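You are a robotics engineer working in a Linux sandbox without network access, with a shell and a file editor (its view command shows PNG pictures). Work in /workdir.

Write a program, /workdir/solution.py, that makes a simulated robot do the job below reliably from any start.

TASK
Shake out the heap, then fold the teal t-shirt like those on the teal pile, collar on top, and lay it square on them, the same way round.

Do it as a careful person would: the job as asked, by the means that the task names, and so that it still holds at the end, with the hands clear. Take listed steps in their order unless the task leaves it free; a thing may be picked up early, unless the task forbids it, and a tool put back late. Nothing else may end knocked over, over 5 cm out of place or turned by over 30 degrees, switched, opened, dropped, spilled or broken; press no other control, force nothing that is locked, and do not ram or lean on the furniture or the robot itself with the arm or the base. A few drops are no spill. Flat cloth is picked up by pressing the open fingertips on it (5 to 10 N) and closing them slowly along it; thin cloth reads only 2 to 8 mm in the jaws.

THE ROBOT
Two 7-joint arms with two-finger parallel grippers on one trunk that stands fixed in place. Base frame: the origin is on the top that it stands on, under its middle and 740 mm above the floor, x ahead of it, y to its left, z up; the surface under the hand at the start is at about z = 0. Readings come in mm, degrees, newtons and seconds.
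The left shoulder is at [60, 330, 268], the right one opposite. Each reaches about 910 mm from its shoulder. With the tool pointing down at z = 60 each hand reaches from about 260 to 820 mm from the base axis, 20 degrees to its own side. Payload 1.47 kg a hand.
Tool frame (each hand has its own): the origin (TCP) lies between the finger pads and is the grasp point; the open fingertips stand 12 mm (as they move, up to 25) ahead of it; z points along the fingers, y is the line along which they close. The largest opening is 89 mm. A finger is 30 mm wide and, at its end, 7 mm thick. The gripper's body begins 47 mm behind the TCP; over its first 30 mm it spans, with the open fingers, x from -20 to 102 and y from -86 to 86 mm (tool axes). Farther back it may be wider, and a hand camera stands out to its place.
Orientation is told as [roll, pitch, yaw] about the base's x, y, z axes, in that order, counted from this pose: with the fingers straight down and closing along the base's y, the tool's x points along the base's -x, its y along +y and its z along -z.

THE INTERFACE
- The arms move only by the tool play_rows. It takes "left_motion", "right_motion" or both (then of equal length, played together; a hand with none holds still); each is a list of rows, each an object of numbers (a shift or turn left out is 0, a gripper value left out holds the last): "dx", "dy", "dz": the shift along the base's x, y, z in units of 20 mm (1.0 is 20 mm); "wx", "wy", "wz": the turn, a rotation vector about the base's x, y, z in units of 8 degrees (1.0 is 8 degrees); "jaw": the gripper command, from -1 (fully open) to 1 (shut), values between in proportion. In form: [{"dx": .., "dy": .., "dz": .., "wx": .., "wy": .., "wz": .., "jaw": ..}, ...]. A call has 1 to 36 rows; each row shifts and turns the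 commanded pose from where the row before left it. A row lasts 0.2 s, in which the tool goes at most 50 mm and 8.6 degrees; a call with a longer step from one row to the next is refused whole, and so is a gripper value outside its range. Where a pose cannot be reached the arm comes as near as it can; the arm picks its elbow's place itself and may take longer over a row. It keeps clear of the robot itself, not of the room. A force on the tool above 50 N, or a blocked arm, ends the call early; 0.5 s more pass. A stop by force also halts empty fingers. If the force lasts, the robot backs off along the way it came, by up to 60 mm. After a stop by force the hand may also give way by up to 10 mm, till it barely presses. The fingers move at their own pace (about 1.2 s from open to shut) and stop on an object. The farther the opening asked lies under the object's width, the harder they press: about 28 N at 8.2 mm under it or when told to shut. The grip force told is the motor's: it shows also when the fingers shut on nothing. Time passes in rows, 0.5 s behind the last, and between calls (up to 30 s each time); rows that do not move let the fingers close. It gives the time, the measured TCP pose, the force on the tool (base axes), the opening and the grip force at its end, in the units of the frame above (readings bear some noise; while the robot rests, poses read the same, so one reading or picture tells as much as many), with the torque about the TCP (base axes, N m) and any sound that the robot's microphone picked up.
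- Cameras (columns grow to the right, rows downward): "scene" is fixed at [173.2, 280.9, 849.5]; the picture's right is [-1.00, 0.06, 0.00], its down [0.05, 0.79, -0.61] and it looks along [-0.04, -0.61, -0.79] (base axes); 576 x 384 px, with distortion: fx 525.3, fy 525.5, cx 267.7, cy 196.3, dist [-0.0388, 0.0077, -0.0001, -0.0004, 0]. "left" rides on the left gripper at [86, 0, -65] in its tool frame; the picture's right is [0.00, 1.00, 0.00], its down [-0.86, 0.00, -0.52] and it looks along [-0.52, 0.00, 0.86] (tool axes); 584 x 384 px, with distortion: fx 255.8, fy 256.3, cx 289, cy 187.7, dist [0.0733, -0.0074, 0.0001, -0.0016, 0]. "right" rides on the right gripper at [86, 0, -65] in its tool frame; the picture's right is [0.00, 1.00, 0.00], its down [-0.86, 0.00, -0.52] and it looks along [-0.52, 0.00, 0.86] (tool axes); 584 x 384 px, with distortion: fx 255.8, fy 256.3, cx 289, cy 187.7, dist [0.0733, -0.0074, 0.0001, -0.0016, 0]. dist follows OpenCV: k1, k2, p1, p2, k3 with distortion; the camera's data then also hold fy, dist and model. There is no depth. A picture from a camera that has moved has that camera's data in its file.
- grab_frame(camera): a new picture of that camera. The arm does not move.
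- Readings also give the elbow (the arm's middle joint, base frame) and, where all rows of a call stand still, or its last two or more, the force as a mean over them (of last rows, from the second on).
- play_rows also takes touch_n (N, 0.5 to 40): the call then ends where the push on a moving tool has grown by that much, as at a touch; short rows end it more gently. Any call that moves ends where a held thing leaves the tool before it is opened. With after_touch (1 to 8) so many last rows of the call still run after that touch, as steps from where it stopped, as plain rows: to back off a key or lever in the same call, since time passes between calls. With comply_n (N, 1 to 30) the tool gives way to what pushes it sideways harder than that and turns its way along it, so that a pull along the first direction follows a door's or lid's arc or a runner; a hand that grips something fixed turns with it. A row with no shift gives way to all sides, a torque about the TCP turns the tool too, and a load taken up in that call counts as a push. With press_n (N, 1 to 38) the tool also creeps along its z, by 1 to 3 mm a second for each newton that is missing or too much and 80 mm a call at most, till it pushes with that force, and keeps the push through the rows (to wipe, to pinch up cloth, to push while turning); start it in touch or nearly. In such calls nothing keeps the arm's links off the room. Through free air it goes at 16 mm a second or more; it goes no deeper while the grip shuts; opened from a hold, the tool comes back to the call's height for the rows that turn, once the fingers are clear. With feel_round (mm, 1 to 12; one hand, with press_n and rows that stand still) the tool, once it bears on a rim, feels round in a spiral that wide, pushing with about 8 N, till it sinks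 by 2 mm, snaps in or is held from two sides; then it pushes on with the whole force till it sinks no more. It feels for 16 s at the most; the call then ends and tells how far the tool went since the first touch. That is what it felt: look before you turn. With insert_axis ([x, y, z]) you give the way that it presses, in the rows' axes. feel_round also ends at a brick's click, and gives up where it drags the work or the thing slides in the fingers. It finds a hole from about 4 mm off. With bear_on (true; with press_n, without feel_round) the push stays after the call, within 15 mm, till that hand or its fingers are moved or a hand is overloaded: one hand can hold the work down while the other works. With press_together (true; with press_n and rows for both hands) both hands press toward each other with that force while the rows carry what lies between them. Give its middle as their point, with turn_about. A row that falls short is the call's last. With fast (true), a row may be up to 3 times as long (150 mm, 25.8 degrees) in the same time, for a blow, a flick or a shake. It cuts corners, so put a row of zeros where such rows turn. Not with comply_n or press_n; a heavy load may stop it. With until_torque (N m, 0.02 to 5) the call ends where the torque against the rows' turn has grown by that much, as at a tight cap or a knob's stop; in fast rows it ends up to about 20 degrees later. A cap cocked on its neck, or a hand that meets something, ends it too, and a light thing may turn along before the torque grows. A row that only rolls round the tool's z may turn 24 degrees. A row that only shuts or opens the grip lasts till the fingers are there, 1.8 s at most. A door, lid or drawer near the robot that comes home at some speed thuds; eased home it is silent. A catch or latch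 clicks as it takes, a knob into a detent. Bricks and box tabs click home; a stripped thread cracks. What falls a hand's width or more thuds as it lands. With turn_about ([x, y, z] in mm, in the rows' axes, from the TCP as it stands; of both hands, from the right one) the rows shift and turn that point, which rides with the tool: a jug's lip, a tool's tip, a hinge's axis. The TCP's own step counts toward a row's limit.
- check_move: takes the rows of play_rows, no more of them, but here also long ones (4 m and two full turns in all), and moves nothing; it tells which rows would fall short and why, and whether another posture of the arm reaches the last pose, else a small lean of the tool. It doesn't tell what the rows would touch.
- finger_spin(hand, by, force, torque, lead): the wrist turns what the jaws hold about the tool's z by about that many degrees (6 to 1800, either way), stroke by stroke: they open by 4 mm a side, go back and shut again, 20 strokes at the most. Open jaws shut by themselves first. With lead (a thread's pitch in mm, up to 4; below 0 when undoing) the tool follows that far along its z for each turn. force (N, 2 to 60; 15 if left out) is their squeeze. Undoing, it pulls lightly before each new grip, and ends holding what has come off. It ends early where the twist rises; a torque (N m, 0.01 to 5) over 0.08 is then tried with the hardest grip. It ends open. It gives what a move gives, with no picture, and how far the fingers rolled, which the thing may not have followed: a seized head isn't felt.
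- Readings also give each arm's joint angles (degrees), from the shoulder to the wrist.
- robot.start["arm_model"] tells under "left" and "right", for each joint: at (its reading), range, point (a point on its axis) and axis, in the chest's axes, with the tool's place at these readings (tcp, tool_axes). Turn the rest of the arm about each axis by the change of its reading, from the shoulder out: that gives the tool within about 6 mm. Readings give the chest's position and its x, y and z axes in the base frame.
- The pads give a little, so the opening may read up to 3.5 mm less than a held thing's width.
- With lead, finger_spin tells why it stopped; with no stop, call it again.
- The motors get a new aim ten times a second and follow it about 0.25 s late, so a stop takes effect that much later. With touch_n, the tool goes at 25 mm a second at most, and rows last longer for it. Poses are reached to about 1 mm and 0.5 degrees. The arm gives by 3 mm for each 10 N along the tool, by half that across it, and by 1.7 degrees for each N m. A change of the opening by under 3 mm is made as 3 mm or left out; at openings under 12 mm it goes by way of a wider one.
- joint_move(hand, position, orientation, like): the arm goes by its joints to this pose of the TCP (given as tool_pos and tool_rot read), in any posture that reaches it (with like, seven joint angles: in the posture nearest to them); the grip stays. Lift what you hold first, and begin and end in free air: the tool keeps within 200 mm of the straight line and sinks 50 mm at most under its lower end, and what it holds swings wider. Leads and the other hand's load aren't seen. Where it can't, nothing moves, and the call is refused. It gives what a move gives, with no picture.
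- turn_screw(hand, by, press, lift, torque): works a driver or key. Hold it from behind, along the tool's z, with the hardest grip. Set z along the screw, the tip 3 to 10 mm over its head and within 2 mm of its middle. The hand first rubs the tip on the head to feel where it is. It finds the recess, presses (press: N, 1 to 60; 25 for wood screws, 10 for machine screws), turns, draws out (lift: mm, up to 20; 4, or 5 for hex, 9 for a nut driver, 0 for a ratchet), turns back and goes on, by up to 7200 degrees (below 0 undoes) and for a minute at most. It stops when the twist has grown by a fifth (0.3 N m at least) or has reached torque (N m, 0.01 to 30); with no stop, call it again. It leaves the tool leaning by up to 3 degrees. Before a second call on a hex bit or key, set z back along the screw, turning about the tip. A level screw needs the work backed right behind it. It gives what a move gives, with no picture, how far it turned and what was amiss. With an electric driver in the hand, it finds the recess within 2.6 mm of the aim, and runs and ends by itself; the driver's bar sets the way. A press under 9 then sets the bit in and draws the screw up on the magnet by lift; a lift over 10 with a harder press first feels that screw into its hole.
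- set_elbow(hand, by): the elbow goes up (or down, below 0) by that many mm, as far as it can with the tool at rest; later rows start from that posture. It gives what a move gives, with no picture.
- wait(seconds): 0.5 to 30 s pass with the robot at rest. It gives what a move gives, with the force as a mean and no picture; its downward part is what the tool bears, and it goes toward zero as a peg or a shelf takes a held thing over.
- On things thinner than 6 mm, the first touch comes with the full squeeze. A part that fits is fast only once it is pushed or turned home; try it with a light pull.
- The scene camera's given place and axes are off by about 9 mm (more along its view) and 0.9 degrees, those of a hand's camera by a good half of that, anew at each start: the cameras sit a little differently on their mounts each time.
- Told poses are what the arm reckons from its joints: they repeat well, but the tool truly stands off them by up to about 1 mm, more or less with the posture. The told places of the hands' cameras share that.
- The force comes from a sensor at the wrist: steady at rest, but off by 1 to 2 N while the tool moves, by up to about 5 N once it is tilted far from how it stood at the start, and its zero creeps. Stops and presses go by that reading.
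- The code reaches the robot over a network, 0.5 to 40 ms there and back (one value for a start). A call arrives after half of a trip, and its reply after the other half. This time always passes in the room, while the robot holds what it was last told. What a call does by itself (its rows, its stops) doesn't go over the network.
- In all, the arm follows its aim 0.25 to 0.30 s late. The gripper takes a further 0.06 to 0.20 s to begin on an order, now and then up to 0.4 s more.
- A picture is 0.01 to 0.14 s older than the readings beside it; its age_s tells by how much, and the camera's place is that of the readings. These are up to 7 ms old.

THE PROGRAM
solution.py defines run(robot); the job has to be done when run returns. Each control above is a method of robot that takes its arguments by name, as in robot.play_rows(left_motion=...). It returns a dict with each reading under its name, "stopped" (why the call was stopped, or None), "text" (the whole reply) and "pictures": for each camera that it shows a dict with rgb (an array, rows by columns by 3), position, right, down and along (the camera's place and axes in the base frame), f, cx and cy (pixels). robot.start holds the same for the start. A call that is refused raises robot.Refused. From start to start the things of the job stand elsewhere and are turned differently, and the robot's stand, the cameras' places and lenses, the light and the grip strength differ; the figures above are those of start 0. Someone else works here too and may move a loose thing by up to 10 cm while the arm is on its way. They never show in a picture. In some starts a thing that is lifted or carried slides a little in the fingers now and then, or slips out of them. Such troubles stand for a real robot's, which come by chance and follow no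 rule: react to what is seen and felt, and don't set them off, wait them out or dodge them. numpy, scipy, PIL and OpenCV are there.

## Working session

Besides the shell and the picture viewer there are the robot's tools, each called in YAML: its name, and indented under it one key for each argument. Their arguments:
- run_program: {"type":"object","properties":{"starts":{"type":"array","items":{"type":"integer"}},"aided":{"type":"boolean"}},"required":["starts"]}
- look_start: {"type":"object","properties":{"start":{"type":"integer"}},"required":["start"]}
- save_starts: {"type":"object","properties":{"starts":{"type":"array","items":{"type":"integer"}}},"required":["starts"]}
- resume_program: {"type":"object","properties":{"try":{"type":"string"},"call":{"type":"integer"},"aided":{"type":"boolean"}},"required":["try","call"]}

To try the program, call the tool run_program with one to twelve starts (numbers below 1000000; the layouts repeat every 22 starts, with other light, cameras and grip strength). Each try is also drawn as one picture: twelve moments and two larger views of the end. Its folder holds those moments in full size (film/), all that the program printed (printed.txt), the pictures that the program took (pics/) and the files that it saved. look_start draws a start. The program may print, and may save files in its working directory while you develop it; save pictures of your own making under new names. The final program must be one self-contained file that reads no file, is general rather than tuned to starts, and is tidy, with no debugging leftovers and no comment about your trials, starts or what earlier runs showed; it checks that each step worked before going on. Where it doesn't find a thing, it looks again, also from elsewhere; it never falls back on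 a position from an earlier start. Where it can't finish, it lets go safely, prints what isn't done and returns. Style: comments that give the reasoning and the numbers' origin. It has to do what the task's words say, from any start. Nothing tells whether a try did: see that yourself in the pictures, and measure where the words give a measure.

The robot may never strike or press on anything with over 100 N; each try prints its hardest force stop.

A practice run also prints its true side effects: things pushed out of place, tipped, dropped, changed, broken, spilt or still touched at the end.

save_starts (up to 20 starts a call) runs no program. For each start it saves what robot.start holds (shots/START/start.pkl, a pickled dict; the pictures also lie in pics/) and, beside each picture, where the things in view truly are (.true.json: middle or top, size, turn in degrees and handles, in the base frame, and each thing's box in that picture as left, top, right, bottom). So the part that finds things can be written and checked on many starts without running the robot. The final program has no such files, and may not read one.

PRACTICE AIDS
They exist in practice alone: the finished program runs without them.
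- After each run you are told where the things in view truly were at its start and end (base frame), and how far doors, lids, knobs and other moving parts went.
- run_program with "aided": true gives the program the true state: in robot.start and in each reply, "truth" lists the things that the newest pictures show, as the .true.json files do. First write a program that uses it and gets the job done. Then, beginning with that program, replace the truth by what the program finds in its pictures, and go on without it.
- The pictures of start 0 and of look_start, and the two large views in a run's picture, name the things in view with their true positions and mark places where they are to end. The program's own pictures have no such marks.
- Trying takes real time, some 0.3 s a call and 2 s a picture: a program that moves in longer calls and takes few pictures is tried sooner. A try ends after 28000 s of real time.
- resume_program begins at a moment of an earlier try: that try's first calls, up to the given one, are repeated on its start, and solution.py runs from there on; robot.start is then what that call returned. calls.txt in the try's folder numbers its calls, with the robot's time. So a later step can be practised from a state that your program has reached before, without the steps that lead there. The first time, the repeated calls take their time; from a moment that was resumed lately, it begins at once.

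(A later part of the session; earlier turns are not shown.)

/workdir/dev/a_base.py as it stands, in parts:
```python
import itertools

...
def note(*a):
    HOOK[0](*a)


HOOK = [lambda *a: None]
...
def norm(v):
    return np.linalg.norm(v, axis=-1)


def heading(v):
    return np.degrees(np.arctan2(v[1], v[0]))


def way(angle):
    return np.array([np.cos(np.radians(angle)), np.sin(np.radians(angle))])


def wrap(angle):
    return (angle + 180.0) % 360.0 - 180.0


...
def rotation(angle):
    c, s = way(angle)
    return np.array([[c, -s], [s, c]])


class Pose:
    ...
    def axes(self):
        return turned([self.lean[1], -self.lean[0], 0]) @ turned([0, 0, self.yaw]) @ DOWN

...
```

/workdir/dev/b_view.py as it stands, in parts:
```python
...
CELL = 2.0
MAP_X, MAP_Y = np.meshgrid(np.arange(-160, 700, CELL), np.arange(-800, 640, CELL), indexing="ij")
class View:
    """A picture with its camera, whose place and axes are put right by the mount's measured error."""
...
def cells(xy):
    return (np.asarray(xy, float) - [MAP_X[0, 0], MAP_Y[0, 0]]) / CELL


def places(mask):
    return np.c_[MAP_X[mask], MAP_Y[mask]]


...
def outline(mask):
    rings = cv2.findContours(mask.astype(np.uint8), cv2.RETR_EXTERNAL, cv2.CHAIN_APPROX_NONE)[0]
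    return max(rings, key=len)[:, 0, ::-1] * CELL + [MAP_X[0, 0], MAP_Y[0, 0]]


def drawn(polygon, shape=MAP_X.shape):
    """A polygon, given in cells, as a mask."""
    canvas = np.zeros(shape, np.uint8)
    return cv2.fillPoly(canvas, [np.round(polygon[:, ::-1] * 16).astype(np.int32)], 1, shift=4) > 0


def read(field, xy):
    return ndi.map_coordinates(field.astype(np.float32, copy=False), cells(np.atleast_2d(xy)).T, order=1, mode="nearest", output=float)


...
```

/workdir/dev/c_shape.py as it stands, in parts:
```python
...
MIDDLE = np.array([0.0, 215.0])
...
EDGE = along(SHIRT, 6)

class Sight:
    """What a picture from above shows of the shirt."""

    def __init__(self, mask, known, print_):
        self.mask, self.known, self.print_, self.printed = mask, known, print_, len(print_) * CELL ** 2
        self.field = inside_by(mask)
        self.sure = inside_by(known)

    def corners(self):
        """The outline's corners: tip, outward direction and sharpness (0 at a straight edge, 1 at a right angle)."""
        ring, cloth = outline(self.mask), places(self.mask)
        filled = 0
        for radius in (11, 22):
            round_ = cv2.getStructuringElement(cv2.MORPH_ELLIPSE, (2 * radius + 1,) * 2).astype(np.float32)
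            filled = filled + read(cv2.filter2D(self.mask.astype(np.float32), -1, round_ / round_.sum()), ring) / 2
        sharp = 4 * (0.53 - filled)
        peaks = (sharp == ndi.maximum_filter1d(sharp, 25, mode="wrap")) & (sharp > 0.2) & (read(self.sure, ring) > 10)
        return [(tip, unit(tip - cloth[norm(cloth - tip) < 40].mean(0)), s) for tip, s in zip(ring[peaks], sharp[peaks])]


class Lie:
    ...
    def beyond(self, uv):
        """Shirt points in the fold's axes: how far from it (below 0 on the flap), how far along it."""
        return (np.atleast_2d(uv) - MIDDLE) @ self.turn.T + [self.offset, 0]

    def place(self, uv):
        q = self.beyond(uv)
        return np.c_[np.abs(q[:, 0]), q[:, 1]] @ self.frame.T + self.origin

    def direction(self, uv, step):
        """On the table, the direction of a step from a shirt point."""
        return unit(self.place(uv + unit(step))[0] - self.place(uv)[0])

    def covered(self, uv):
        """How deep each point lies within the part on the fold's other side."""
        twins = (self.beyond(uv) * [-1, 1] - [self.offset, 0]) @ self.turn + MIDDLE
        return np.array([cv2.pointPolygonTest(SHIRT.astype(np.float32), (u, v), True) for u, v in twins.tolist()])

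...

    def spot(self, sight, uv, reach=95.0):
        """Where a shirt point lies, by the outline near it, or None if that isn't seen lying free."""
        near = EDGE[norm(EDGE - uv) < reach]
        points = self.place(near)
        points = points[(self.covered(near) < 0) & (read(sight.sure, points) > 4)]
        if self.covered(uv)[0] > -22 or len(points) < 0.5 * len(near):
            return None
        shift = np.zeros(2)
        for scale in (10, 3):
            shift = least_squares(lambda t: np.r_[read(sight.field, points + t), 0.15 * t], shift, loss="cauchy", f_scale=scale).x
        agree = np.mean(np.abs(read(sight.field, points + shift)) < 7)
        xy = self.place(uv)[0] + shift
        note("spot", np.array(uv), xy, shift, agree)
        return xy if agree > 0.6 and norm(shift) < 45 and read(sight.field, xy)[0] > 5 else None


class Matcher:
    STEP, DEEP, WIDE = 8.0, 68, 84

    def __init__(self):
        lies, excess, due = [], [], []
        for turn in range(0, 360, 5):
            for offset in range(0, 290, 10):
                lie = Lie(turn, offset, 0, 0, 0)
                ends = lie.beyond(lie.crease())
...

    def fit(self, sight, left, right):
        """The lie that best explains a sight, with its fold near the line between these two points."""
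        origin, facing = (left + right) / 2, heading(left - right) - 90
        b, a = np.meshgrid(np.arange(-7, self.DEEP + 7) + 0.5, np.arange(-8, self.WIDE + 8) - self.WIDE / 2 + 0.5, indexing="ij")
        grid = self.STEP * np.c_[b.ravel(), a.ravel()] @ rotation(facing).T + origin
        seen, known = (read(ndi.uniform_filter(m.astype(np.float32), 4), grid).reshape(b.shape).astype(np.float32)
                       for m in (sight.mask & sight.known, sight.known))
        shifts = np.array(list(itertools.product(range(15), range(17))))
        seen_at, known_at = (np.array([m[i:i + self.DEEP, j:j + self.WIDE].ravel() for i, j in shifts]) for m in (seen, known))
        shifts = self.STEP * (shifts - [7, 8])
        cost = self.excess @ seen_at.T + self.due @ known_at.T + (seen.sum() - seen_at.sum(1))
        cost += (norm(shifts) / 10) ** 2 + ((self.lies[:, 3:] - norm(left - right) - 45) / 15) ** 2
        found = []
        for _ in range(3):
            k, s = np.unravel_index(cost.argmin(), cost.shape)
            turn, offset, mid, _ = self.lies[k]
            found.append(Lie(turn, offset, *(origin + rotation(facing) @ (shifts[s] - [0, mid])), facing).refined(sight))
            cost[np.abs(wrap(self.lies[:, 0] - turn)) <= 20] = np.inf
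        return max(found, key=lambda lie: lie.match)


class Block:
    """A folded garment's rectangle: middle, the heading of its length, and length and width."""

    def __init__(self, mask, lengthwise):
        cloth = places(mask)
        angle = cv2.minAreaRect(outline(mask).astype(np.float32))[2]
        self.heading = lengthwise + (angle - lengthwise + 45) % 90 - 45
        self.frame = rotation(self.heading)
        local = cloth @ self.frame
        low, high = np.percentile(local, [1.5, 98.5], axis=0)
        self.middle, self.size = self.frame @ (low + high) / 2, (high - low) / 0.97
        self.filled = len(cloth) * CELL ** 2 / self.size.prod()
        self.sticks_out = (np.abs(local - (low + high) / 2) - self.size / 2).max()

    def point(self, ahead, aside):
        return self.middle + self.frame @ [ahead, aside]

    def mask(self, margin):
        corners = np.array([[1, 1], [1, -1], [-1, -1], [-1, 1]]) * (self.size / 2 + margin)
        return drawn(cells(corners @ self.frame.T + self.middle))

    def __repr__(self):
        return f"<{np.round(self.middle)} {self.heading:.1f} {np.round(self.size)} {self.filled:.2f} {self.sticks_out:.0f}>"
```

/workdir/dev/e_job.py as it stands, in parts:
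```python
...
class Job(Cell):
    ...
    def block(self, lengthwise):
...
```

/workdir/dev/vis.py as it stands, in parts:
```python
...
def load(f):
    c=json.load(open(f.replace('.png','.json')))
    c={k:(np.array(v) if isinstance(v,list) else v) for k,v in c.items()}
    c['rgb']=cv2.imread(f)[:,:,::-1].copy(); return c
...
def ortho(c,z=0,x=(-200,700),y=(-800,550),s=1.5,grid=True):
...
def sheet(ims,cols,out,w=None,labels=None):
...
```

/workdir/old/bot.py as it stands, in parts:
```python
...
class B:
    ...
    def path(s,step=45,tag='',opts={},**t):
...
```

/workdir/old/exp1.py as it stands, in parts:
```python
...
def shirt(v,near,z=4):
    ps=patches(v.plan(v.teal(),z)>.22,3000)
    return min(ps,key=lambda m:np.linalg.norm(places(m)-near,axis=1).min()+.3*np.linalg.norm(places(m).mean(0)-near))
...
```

View /workdir/pics/a.png

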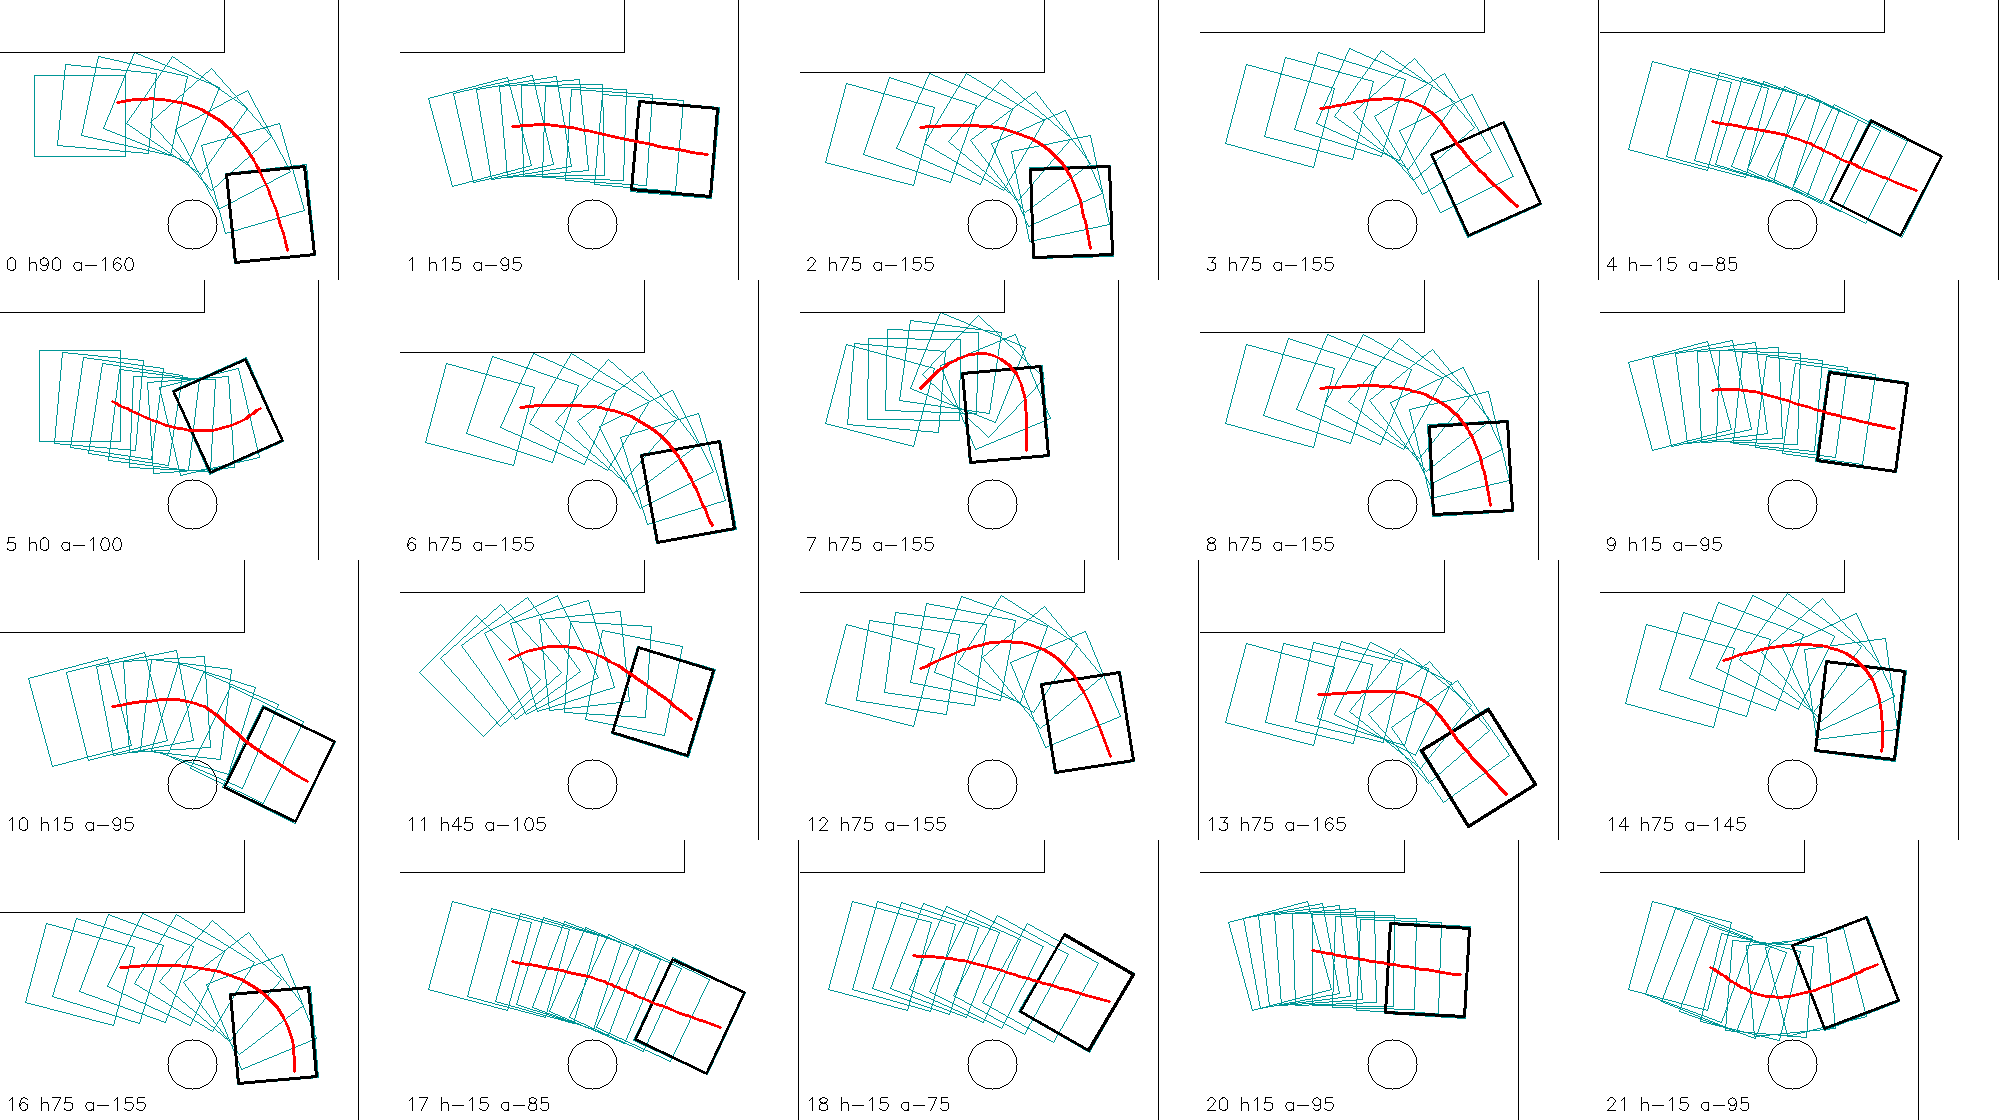

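```bash
cd /workdir; python - <<'EOF'
s=open('dev/c_shape.py').read()
# --- spots
a=s.index("    def spot(self, sight"); b=s.index("class Matcher")
s=s[:a]+'''    def spot(self, sight, uv):
        """Where a shirt point lies and whether the outline near it bears that out; None if it doesn't lie free."""
        centre, near = self.place(uv)[0], EDGE[norm(EDGE - uv) < 110]
        points = self.place(near)
        points = points[(self.covered(near) < 0) & (read(sight.sure, points) > 4)] - centre
        if self.covered(uv)[0] > -22 or read(sight.sure, centre)[0] < 15 or len(points) < 0.3 * len(near):
            return None

        def miss(move):
            return read(sight.field, points @ rotation(move[2]).T + centre + move[:2])

        move = np.zeros(3)
        for scale in (10, 3):
            move = least_squares(lambda m: np.r_[miss(m), [0.1, 0.1, 0.25] * m], move, loss="cauchy", f_scale=scale).x
        agree = np.sum(np.abs(miss(move)) < 6) / max(len(points), 0.6 * len(near))
        sure = agree > 0.65 and norm(move[:2]) < 50 and abs(move[2]) < 25
        xy = sight.drawn_in(centre + sure * move[:2], 17)
        note("spot", np.array(uv), xy, move, agree)
        across, down = (rotation(sure * move[2]) @ self.direction(uv, step) for step in ([np.sign(uv[0]), 0], [0, 1]))
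        return Spot(xy, across, down, sure) if norm(xy - centre) < 70 else None


def fold_through(left, right):
    """The turn and offset of the lie whose fold runs through the shirt points that the two hands held."""
    turn = 90 - heading(left - right)
    offset = ((MIDDLE - left) @ rotation(turn).T)[0]
    return (turn, offset) if offset >= 0 else (180 - turn - 180, -offset)


'''+s[b:]
s=s.replace('''class Sight:''','''Spot = collections.namedtuple("Spot", "xy outward down sure")


class Sight:''')
s=s.replace('''    def corners(self):''','''    def drawn_in(self, xy, depth):
        """The nearest place that lies so deep within the outline."""
        deep = places(self.field >= depth)
        return xy if read(self.field, xy)[0] >= depth or not len(deep) else deep[norm(deep - xy).argmin()]

    def peak(self, guess, direction):
        """The point near a guess where the outline peaks in a direction, or None."""
        ring = outline(self.mask)
        near = ring[norm(ring - guess) < 45]
        if not len(near):
            return None
        tip = near[(near @ direction).argmax()]
        flanks = ring[np.abs(norm(ring - tip) - 26) < 4]
        return tip if ((tip - flanks) @ direction).min() > 3 and read(self.sure, tip)[0] > 10 else None

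    def corners(self):''')
s=s.replace('''    def fit(self, sight, left, right):
        """The lie that best explains a sight, with its fold near the line between these two points."""''','''    def fit(self, sight, left, right, expected=None):
        """The lie that best explains a sight, with its fold near the line between these two points."""''')
s=s.replace('''        found = []
        for _ in range(3):''','''        if expected:
            cost += (wrap(self.lies[:, :1] - expected[0]) / 2) ** 2 + ((self.lies[:, 1:2] - expected[1]) / 6) ** 2
        found = []
        for _ in range(1 if expected else 3):''')
s=s.replace("(180 - turn - 180, -offset)","(-turn, -offset)")
# --- blocks
a=s.index("class Block:")
s=s[:a]+'''class Block:
    """A folded shirt's rectangle: its middle, the heading toward its collar, and its length and width."""

    def __init__(self, middle, toward_collar, size):
        self.middle, self.heading, self.size = np.array(middle, float), toward_collar, np.array(size, float)
        self.frame = rotation(toward_collar)

    def point(self, ahead, aside):
        return self.middle + self.frame @ [ahead, aside]

    def local(self, xy):
        return (xy - self.middle) @ self.frame

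    def outside(self, xy):
        """How far points lie outside the rectangle, below 0 within it."""
        return (np.abs(self.local(xy)) - self.size / 2).max(-1)

    def corners(self, margin=0.0):
        return np.array([[1, 1], [1, -1], [-1, -1], [-1, 1]]) * (self.size / 2 + margin) @ self.frame.T + self.middle

    def mask(self, margin):
        return drawn(cells(self.corners(margin)))

    def moved(self, shift, turn=0.0):
        return Block(self.middle + shift, self.heading + turn, self.size)

    def __repr__(self):
        return f"<{np.round(self.middle)} {self.heading:.1f} {np.round(self.size)}>"


class Folded(Block):
    """The rectangle that a picture shows, how well the cloth fills it, and where the print lies on it."""

    def __init__(self, mask, print_, about):
        cloth, ring = places(mask), outline(mask)
        angles = about + np.arange(-45, 45, 0.5)
        boxes = [np.percentile(cloth[::5] @ rotation(a), [1.5, 98.5], axis=0) for a in angles]
        best = np.argmin([(high - low).prod() for low, high in boxes])
        low, high = np.percentile(cloth @ rotation(angles[best]), [1.5, 98.5], axis=0)
        super().__init__(rotation(angles[best]) @ (low + high) / 2, angles[best], (high - low) / 0.97)
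        self.filled = len(cloth) * CELL ** 2 / self.size.prod()
        self.sticks_out = self.outside(ring).max()
        self.gear = self.local(print_.mean(0)) if len(print_) > 400 else None

    def __repr__(self):
        return Block.__repr__(self) + f" fill {self.filled:.2f} out {self.sticks_out:.0f} gear {self.gear}"


def stacked(mask, shirt, pile):
    """Where the folded shirt and the pile under it lie, from the outline that they share and from guesses."""
    ring = outline(mask)[::4]
    gear = shirt.gear

    def blocks(n):
        return Block(gear[0] + n[:2] - rotation(shirt.heading + n[2]) @ gear[1], shirt.heading + n[2], shirt.size), pile.moved(n[3:5], n[5])

    return blocks


class Tow:
    """The way of a folded shirt that is drawn by one point of its edge, like a trailer."""
    AXLE = 45.0

    def __init__(self, shirt, goal, hitch, leads=None):
        self.hitch, self.half = hitch, shirt.size / 2
        last = shirt.heading + wrap(goal.heading - shirt.heading)
        start, end = shirt.middle - self.AXLE * way(shirt.heading + hitch), goal.middle - self.AXLE * way(last + hitch)
        t = np.linspace(0, 1, 41)[:, None]
        if leads:
            out, home = (lead * norm(end - start) * way(a + hitch) for lead, a in zip(leads, (shirt.heading, last)))
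            axle = (1 - t) ** 3 * start + 3 * t * (1 - t) * ((1 - t) * (start + out) + t * (end - home)) + t ** 3 * end
            turn = np.unwrap(heading(np.gradient(axle, axis=0, edge_order=2).T), period=360)
            self.headings = shirt.heading + turn - turn[0]
        else:
            axle, self.headings = start + t * (end - start), np.linspace(shirt.heading, last, len(t))
        ahead = way(self.headings + hitch).T
        self.middles = axle + self.AXLE * ahead
        self.grips = self.middles + ahead / np.abs(way(hitch) / (self.half - 20)).max()
        self.run = np.r_[0, np.cumsum(norm(np.diff(self.grips, axis=0)))]
        forward = (end - start) @ ahead[len(t) // 2]
        self.skid = 0 if leads else np.sqrt(max(0, norm(end - start) ** 2 - max(forward, 0) ** 2))

    def cost(self, column, far, wall):
        cos, sin = way(self.headings)
        x, y = (column - self.middles).T
        off_column = norm(np.maximum(np.abs(np.c_[x * cos + y * sin, y * cos - x * sin]) - self.half, 0))
        deep, wide = np.abs(np.c_[cos, sin]) @ self.half, np.abs(np.c_[sin, cos]) @ self.half
        rubs = np.array([2 * (62 - off_column), self.middles[:, 0] + deep - far, wall - self.middles[:, 1] + wide,
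                         3 * (wall + 40 - self.grips[:, 1])]).max(1).clip(0)
        turns = np.abs(np.diff(self.headings))
        on_pile = np.clip(1.4 - norm(self.middles - self.middles[-1])[1:] / 200, 0.1, 1)
        steer = np.degrees(np.arctan2(140 * np.radians(turns), norm(np.diff(self.middles, axis=0)))).max()
        askew = abs((self.hitch + 45) % 90 - 45)
        return rubs.sum() + turns @ on_pile + max(0, steer - 30) + 0.02 * askew ** 2 + 10 * self.skid
'''
a=s.index("def stacked("); b=s.index("class Tow:")
s=s[:a]+'''def stacked(mask, shirt, pile):
    """Where the folded shirt and the pile under it lie, from the outline that they share.

    The shirt's guess is good to a few mm and degrees, the pile's much less so.
    """
    ring = outline(mask)[::6]

    def blocks(n):
        return shirt.moved(n[:2], n[2]), pile.moved(n[3:5], n[5])

    def miss(n):
        shared = np.min([block.outside(ring) for block in blocks(n)], axis=0)
        return np.r_[np.sign(shared) * np.sqrt(np.log1p((shared / 5) ** 2)), n / [2, 2, 2.5, 12, 12, 5]]

    beside = 2 * (places(mask).mean(0) - shirt.middle) + shirt.middle - pile.middle
    fits = [least_squares(miss, [0, 0, 0, *shift, turn]) for shift in ([0, 0], beside) for turn in (-12, 0, 12)]
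    return blocks(min(fits, key=lambda fit: fit.cost).x)


'''+s[b:]
open('dev/c_shape.py','w').write(s)
s=open('dev/a_base.py').read()
s=s.replace("import itertools","import collections\nimport itertools")
open('dev/a_base.py','w').write(s)
EOF
cat > /tmp/sp.py <<'EOF'
import sys,pickle,re; sys.path.insert(0,'/workdir/dev')
import vis, a_base
from c_shape import *
np.set_printoptions(suppress=True,precision=1,linewidth=170,legacy='1.25')
M=Matcher(); ims=[];lab=[]
U=88
for st,n,kind in [(9,14,'s'),(9,15,'f'),(14,14,'s'),(14,15,'f'),(7,15,'s'),(7,18,'s'),(7,19,'f'),(10,14,'s'),(10,15,'f'),(10,16,'f'),(10,17,'f'),(5,18,'s'),(7,14,'h'),(16,14,'h'),(12,19,'h')]:
    d=f'/workdir/runs/013_start{st}'
    c,t,m=pickle.load(open(f'{d}/v{n:03d}.pkl','rb')); V=View(c,m); c=dict(c,position=V.at,right=V.axes[0],down=V.axes[1],along=V.axes[2])
    import pickletools
    class Un(pickle.Unpickler):
        def find_class(s,mod,name): return super().find_class(mod,name)
    S=pickle.load(open(f'{d}/s{n:03d}.pkl','rb')); mk,kn,_,l=pickle.load(open(f'{d}/l{n:03d}.pkl','rb'))
    un=lambda b:np.unpackbits(b)[:MAP_X.size].reshape(MAP_X.shape)>0
    sight=Sight(un(mk),un(kn),np.zeros((0,2)))
    q=[x for x in t if x['name']=='teal t-shirt'][0]; collar_left=q['neck'][1]>0
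    pts={'s':[np.array([130,70.]),np.array([150,446.])],'f':[np.array([112,50.]),np.array([112,446.])],'h':[np.array([150,446.]),np.array([-150,446.])]}[kind]
    if kind!='h' and not collar_left: pts=pts[::-1]
    e=fold_through(*pts); lie=M.fit(sight,*S['line'].values(),e)
    X=(40,560);Y=(-320,320);s=1.3
    im=vis.ortho(c,5,X,Y,s,False); im=np.clip(255*(im/max(60,np.percentile(im,85)*1.1))**.7,0,255).astype(np.uint8)
    P=lambda p:(int((Y[1]-p[1])/s),int((X[1]-p[0])/s))
    for p in lie.place(EDGE): cv2.circle(im,P(p),0,(255,255,255),-1)
    side=max((1,-1),key=lambda k:lie.beyond([k*U,240])[0,0]); ag=[]
    a_base.HOOK[0]=lambda tag,*a: ag.append(round(a[3],2))
    for uv in ([side*U,35],[side*U,448]) if kind!='h' else ([130,70],[-130,70]):
        sp=lie.spot(sight,np.array(uv,float))
        if sp:
            cv2.circle(im,P(sp.xy),5,(0,255,0) if sp.sure else (0,0,255),2)
            if uv[1]==35:
                tip=sight.peak(sp.xy-31*sp.outward-35*sp.down,-sp.down)
                if tip is not None: cv2.circle(im,P(tip),3,(255,0,255),-1); cv2.drawMarker(im,P(tip+31*sp.outward+33*sp.down),(255,0,255),0,12,1)
    ims.append(im); lab.append(f'{st}:{n} {lie.match:.2f} {ag}'); print(st,n,np.round(e),lie.numbers)
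vis.sheet(ims,4,'/workdir/pics/a.png',labels=lab)
EOF
python /tmp/sp.py
```

```text
9 14 [183. 138.] [184.1 102.7 116.2  41.8   6.5]
9 15 [180. 112.] [179.8  94.2 115.4  19.9   5.4]
14 14 [183. 138.] [169.8 153.1  52.4 -22.4   6.9]
14 15 [180. 112.] [179.   96.  113.3  23.8   4.7]
7 15 [183. 138.] [172.5 107.  106.7  21.   10.6]
7 18 [183. 138.] [199.1  79.3 120.4  -4.    4. ]
7 19 [180. 112.] [186.4  99.8 109.   29.1   6.7]
10 14 [ -3. 138.] [ 12.6 153.3 -31.8  15.   -7.4]
10 15 [ -0. 112.] [  7.2 123.4  58.3 -10.3  -6. ]
10 16 [ -0. 112.] [ -2.3 119.4  14.3  -7.9  -6.1]
10 17 [ -0. 112.] [ -0.9 119.5   8.    7.2  -6. ]
5 18 [183. 138.] [167.1 152.4  57.9 -59.2   6.7]
7 14 [ 90. 231.] [ 81.6 240.8  54.5 -11.1  -0.5]
16 14 [ 90. 231.] [ 83.5 237.4 -23.8  -9.3  -0.6]
12 19 [ 90. 231.] [ 96.9 219.9  68.   77.9   1.6]
```

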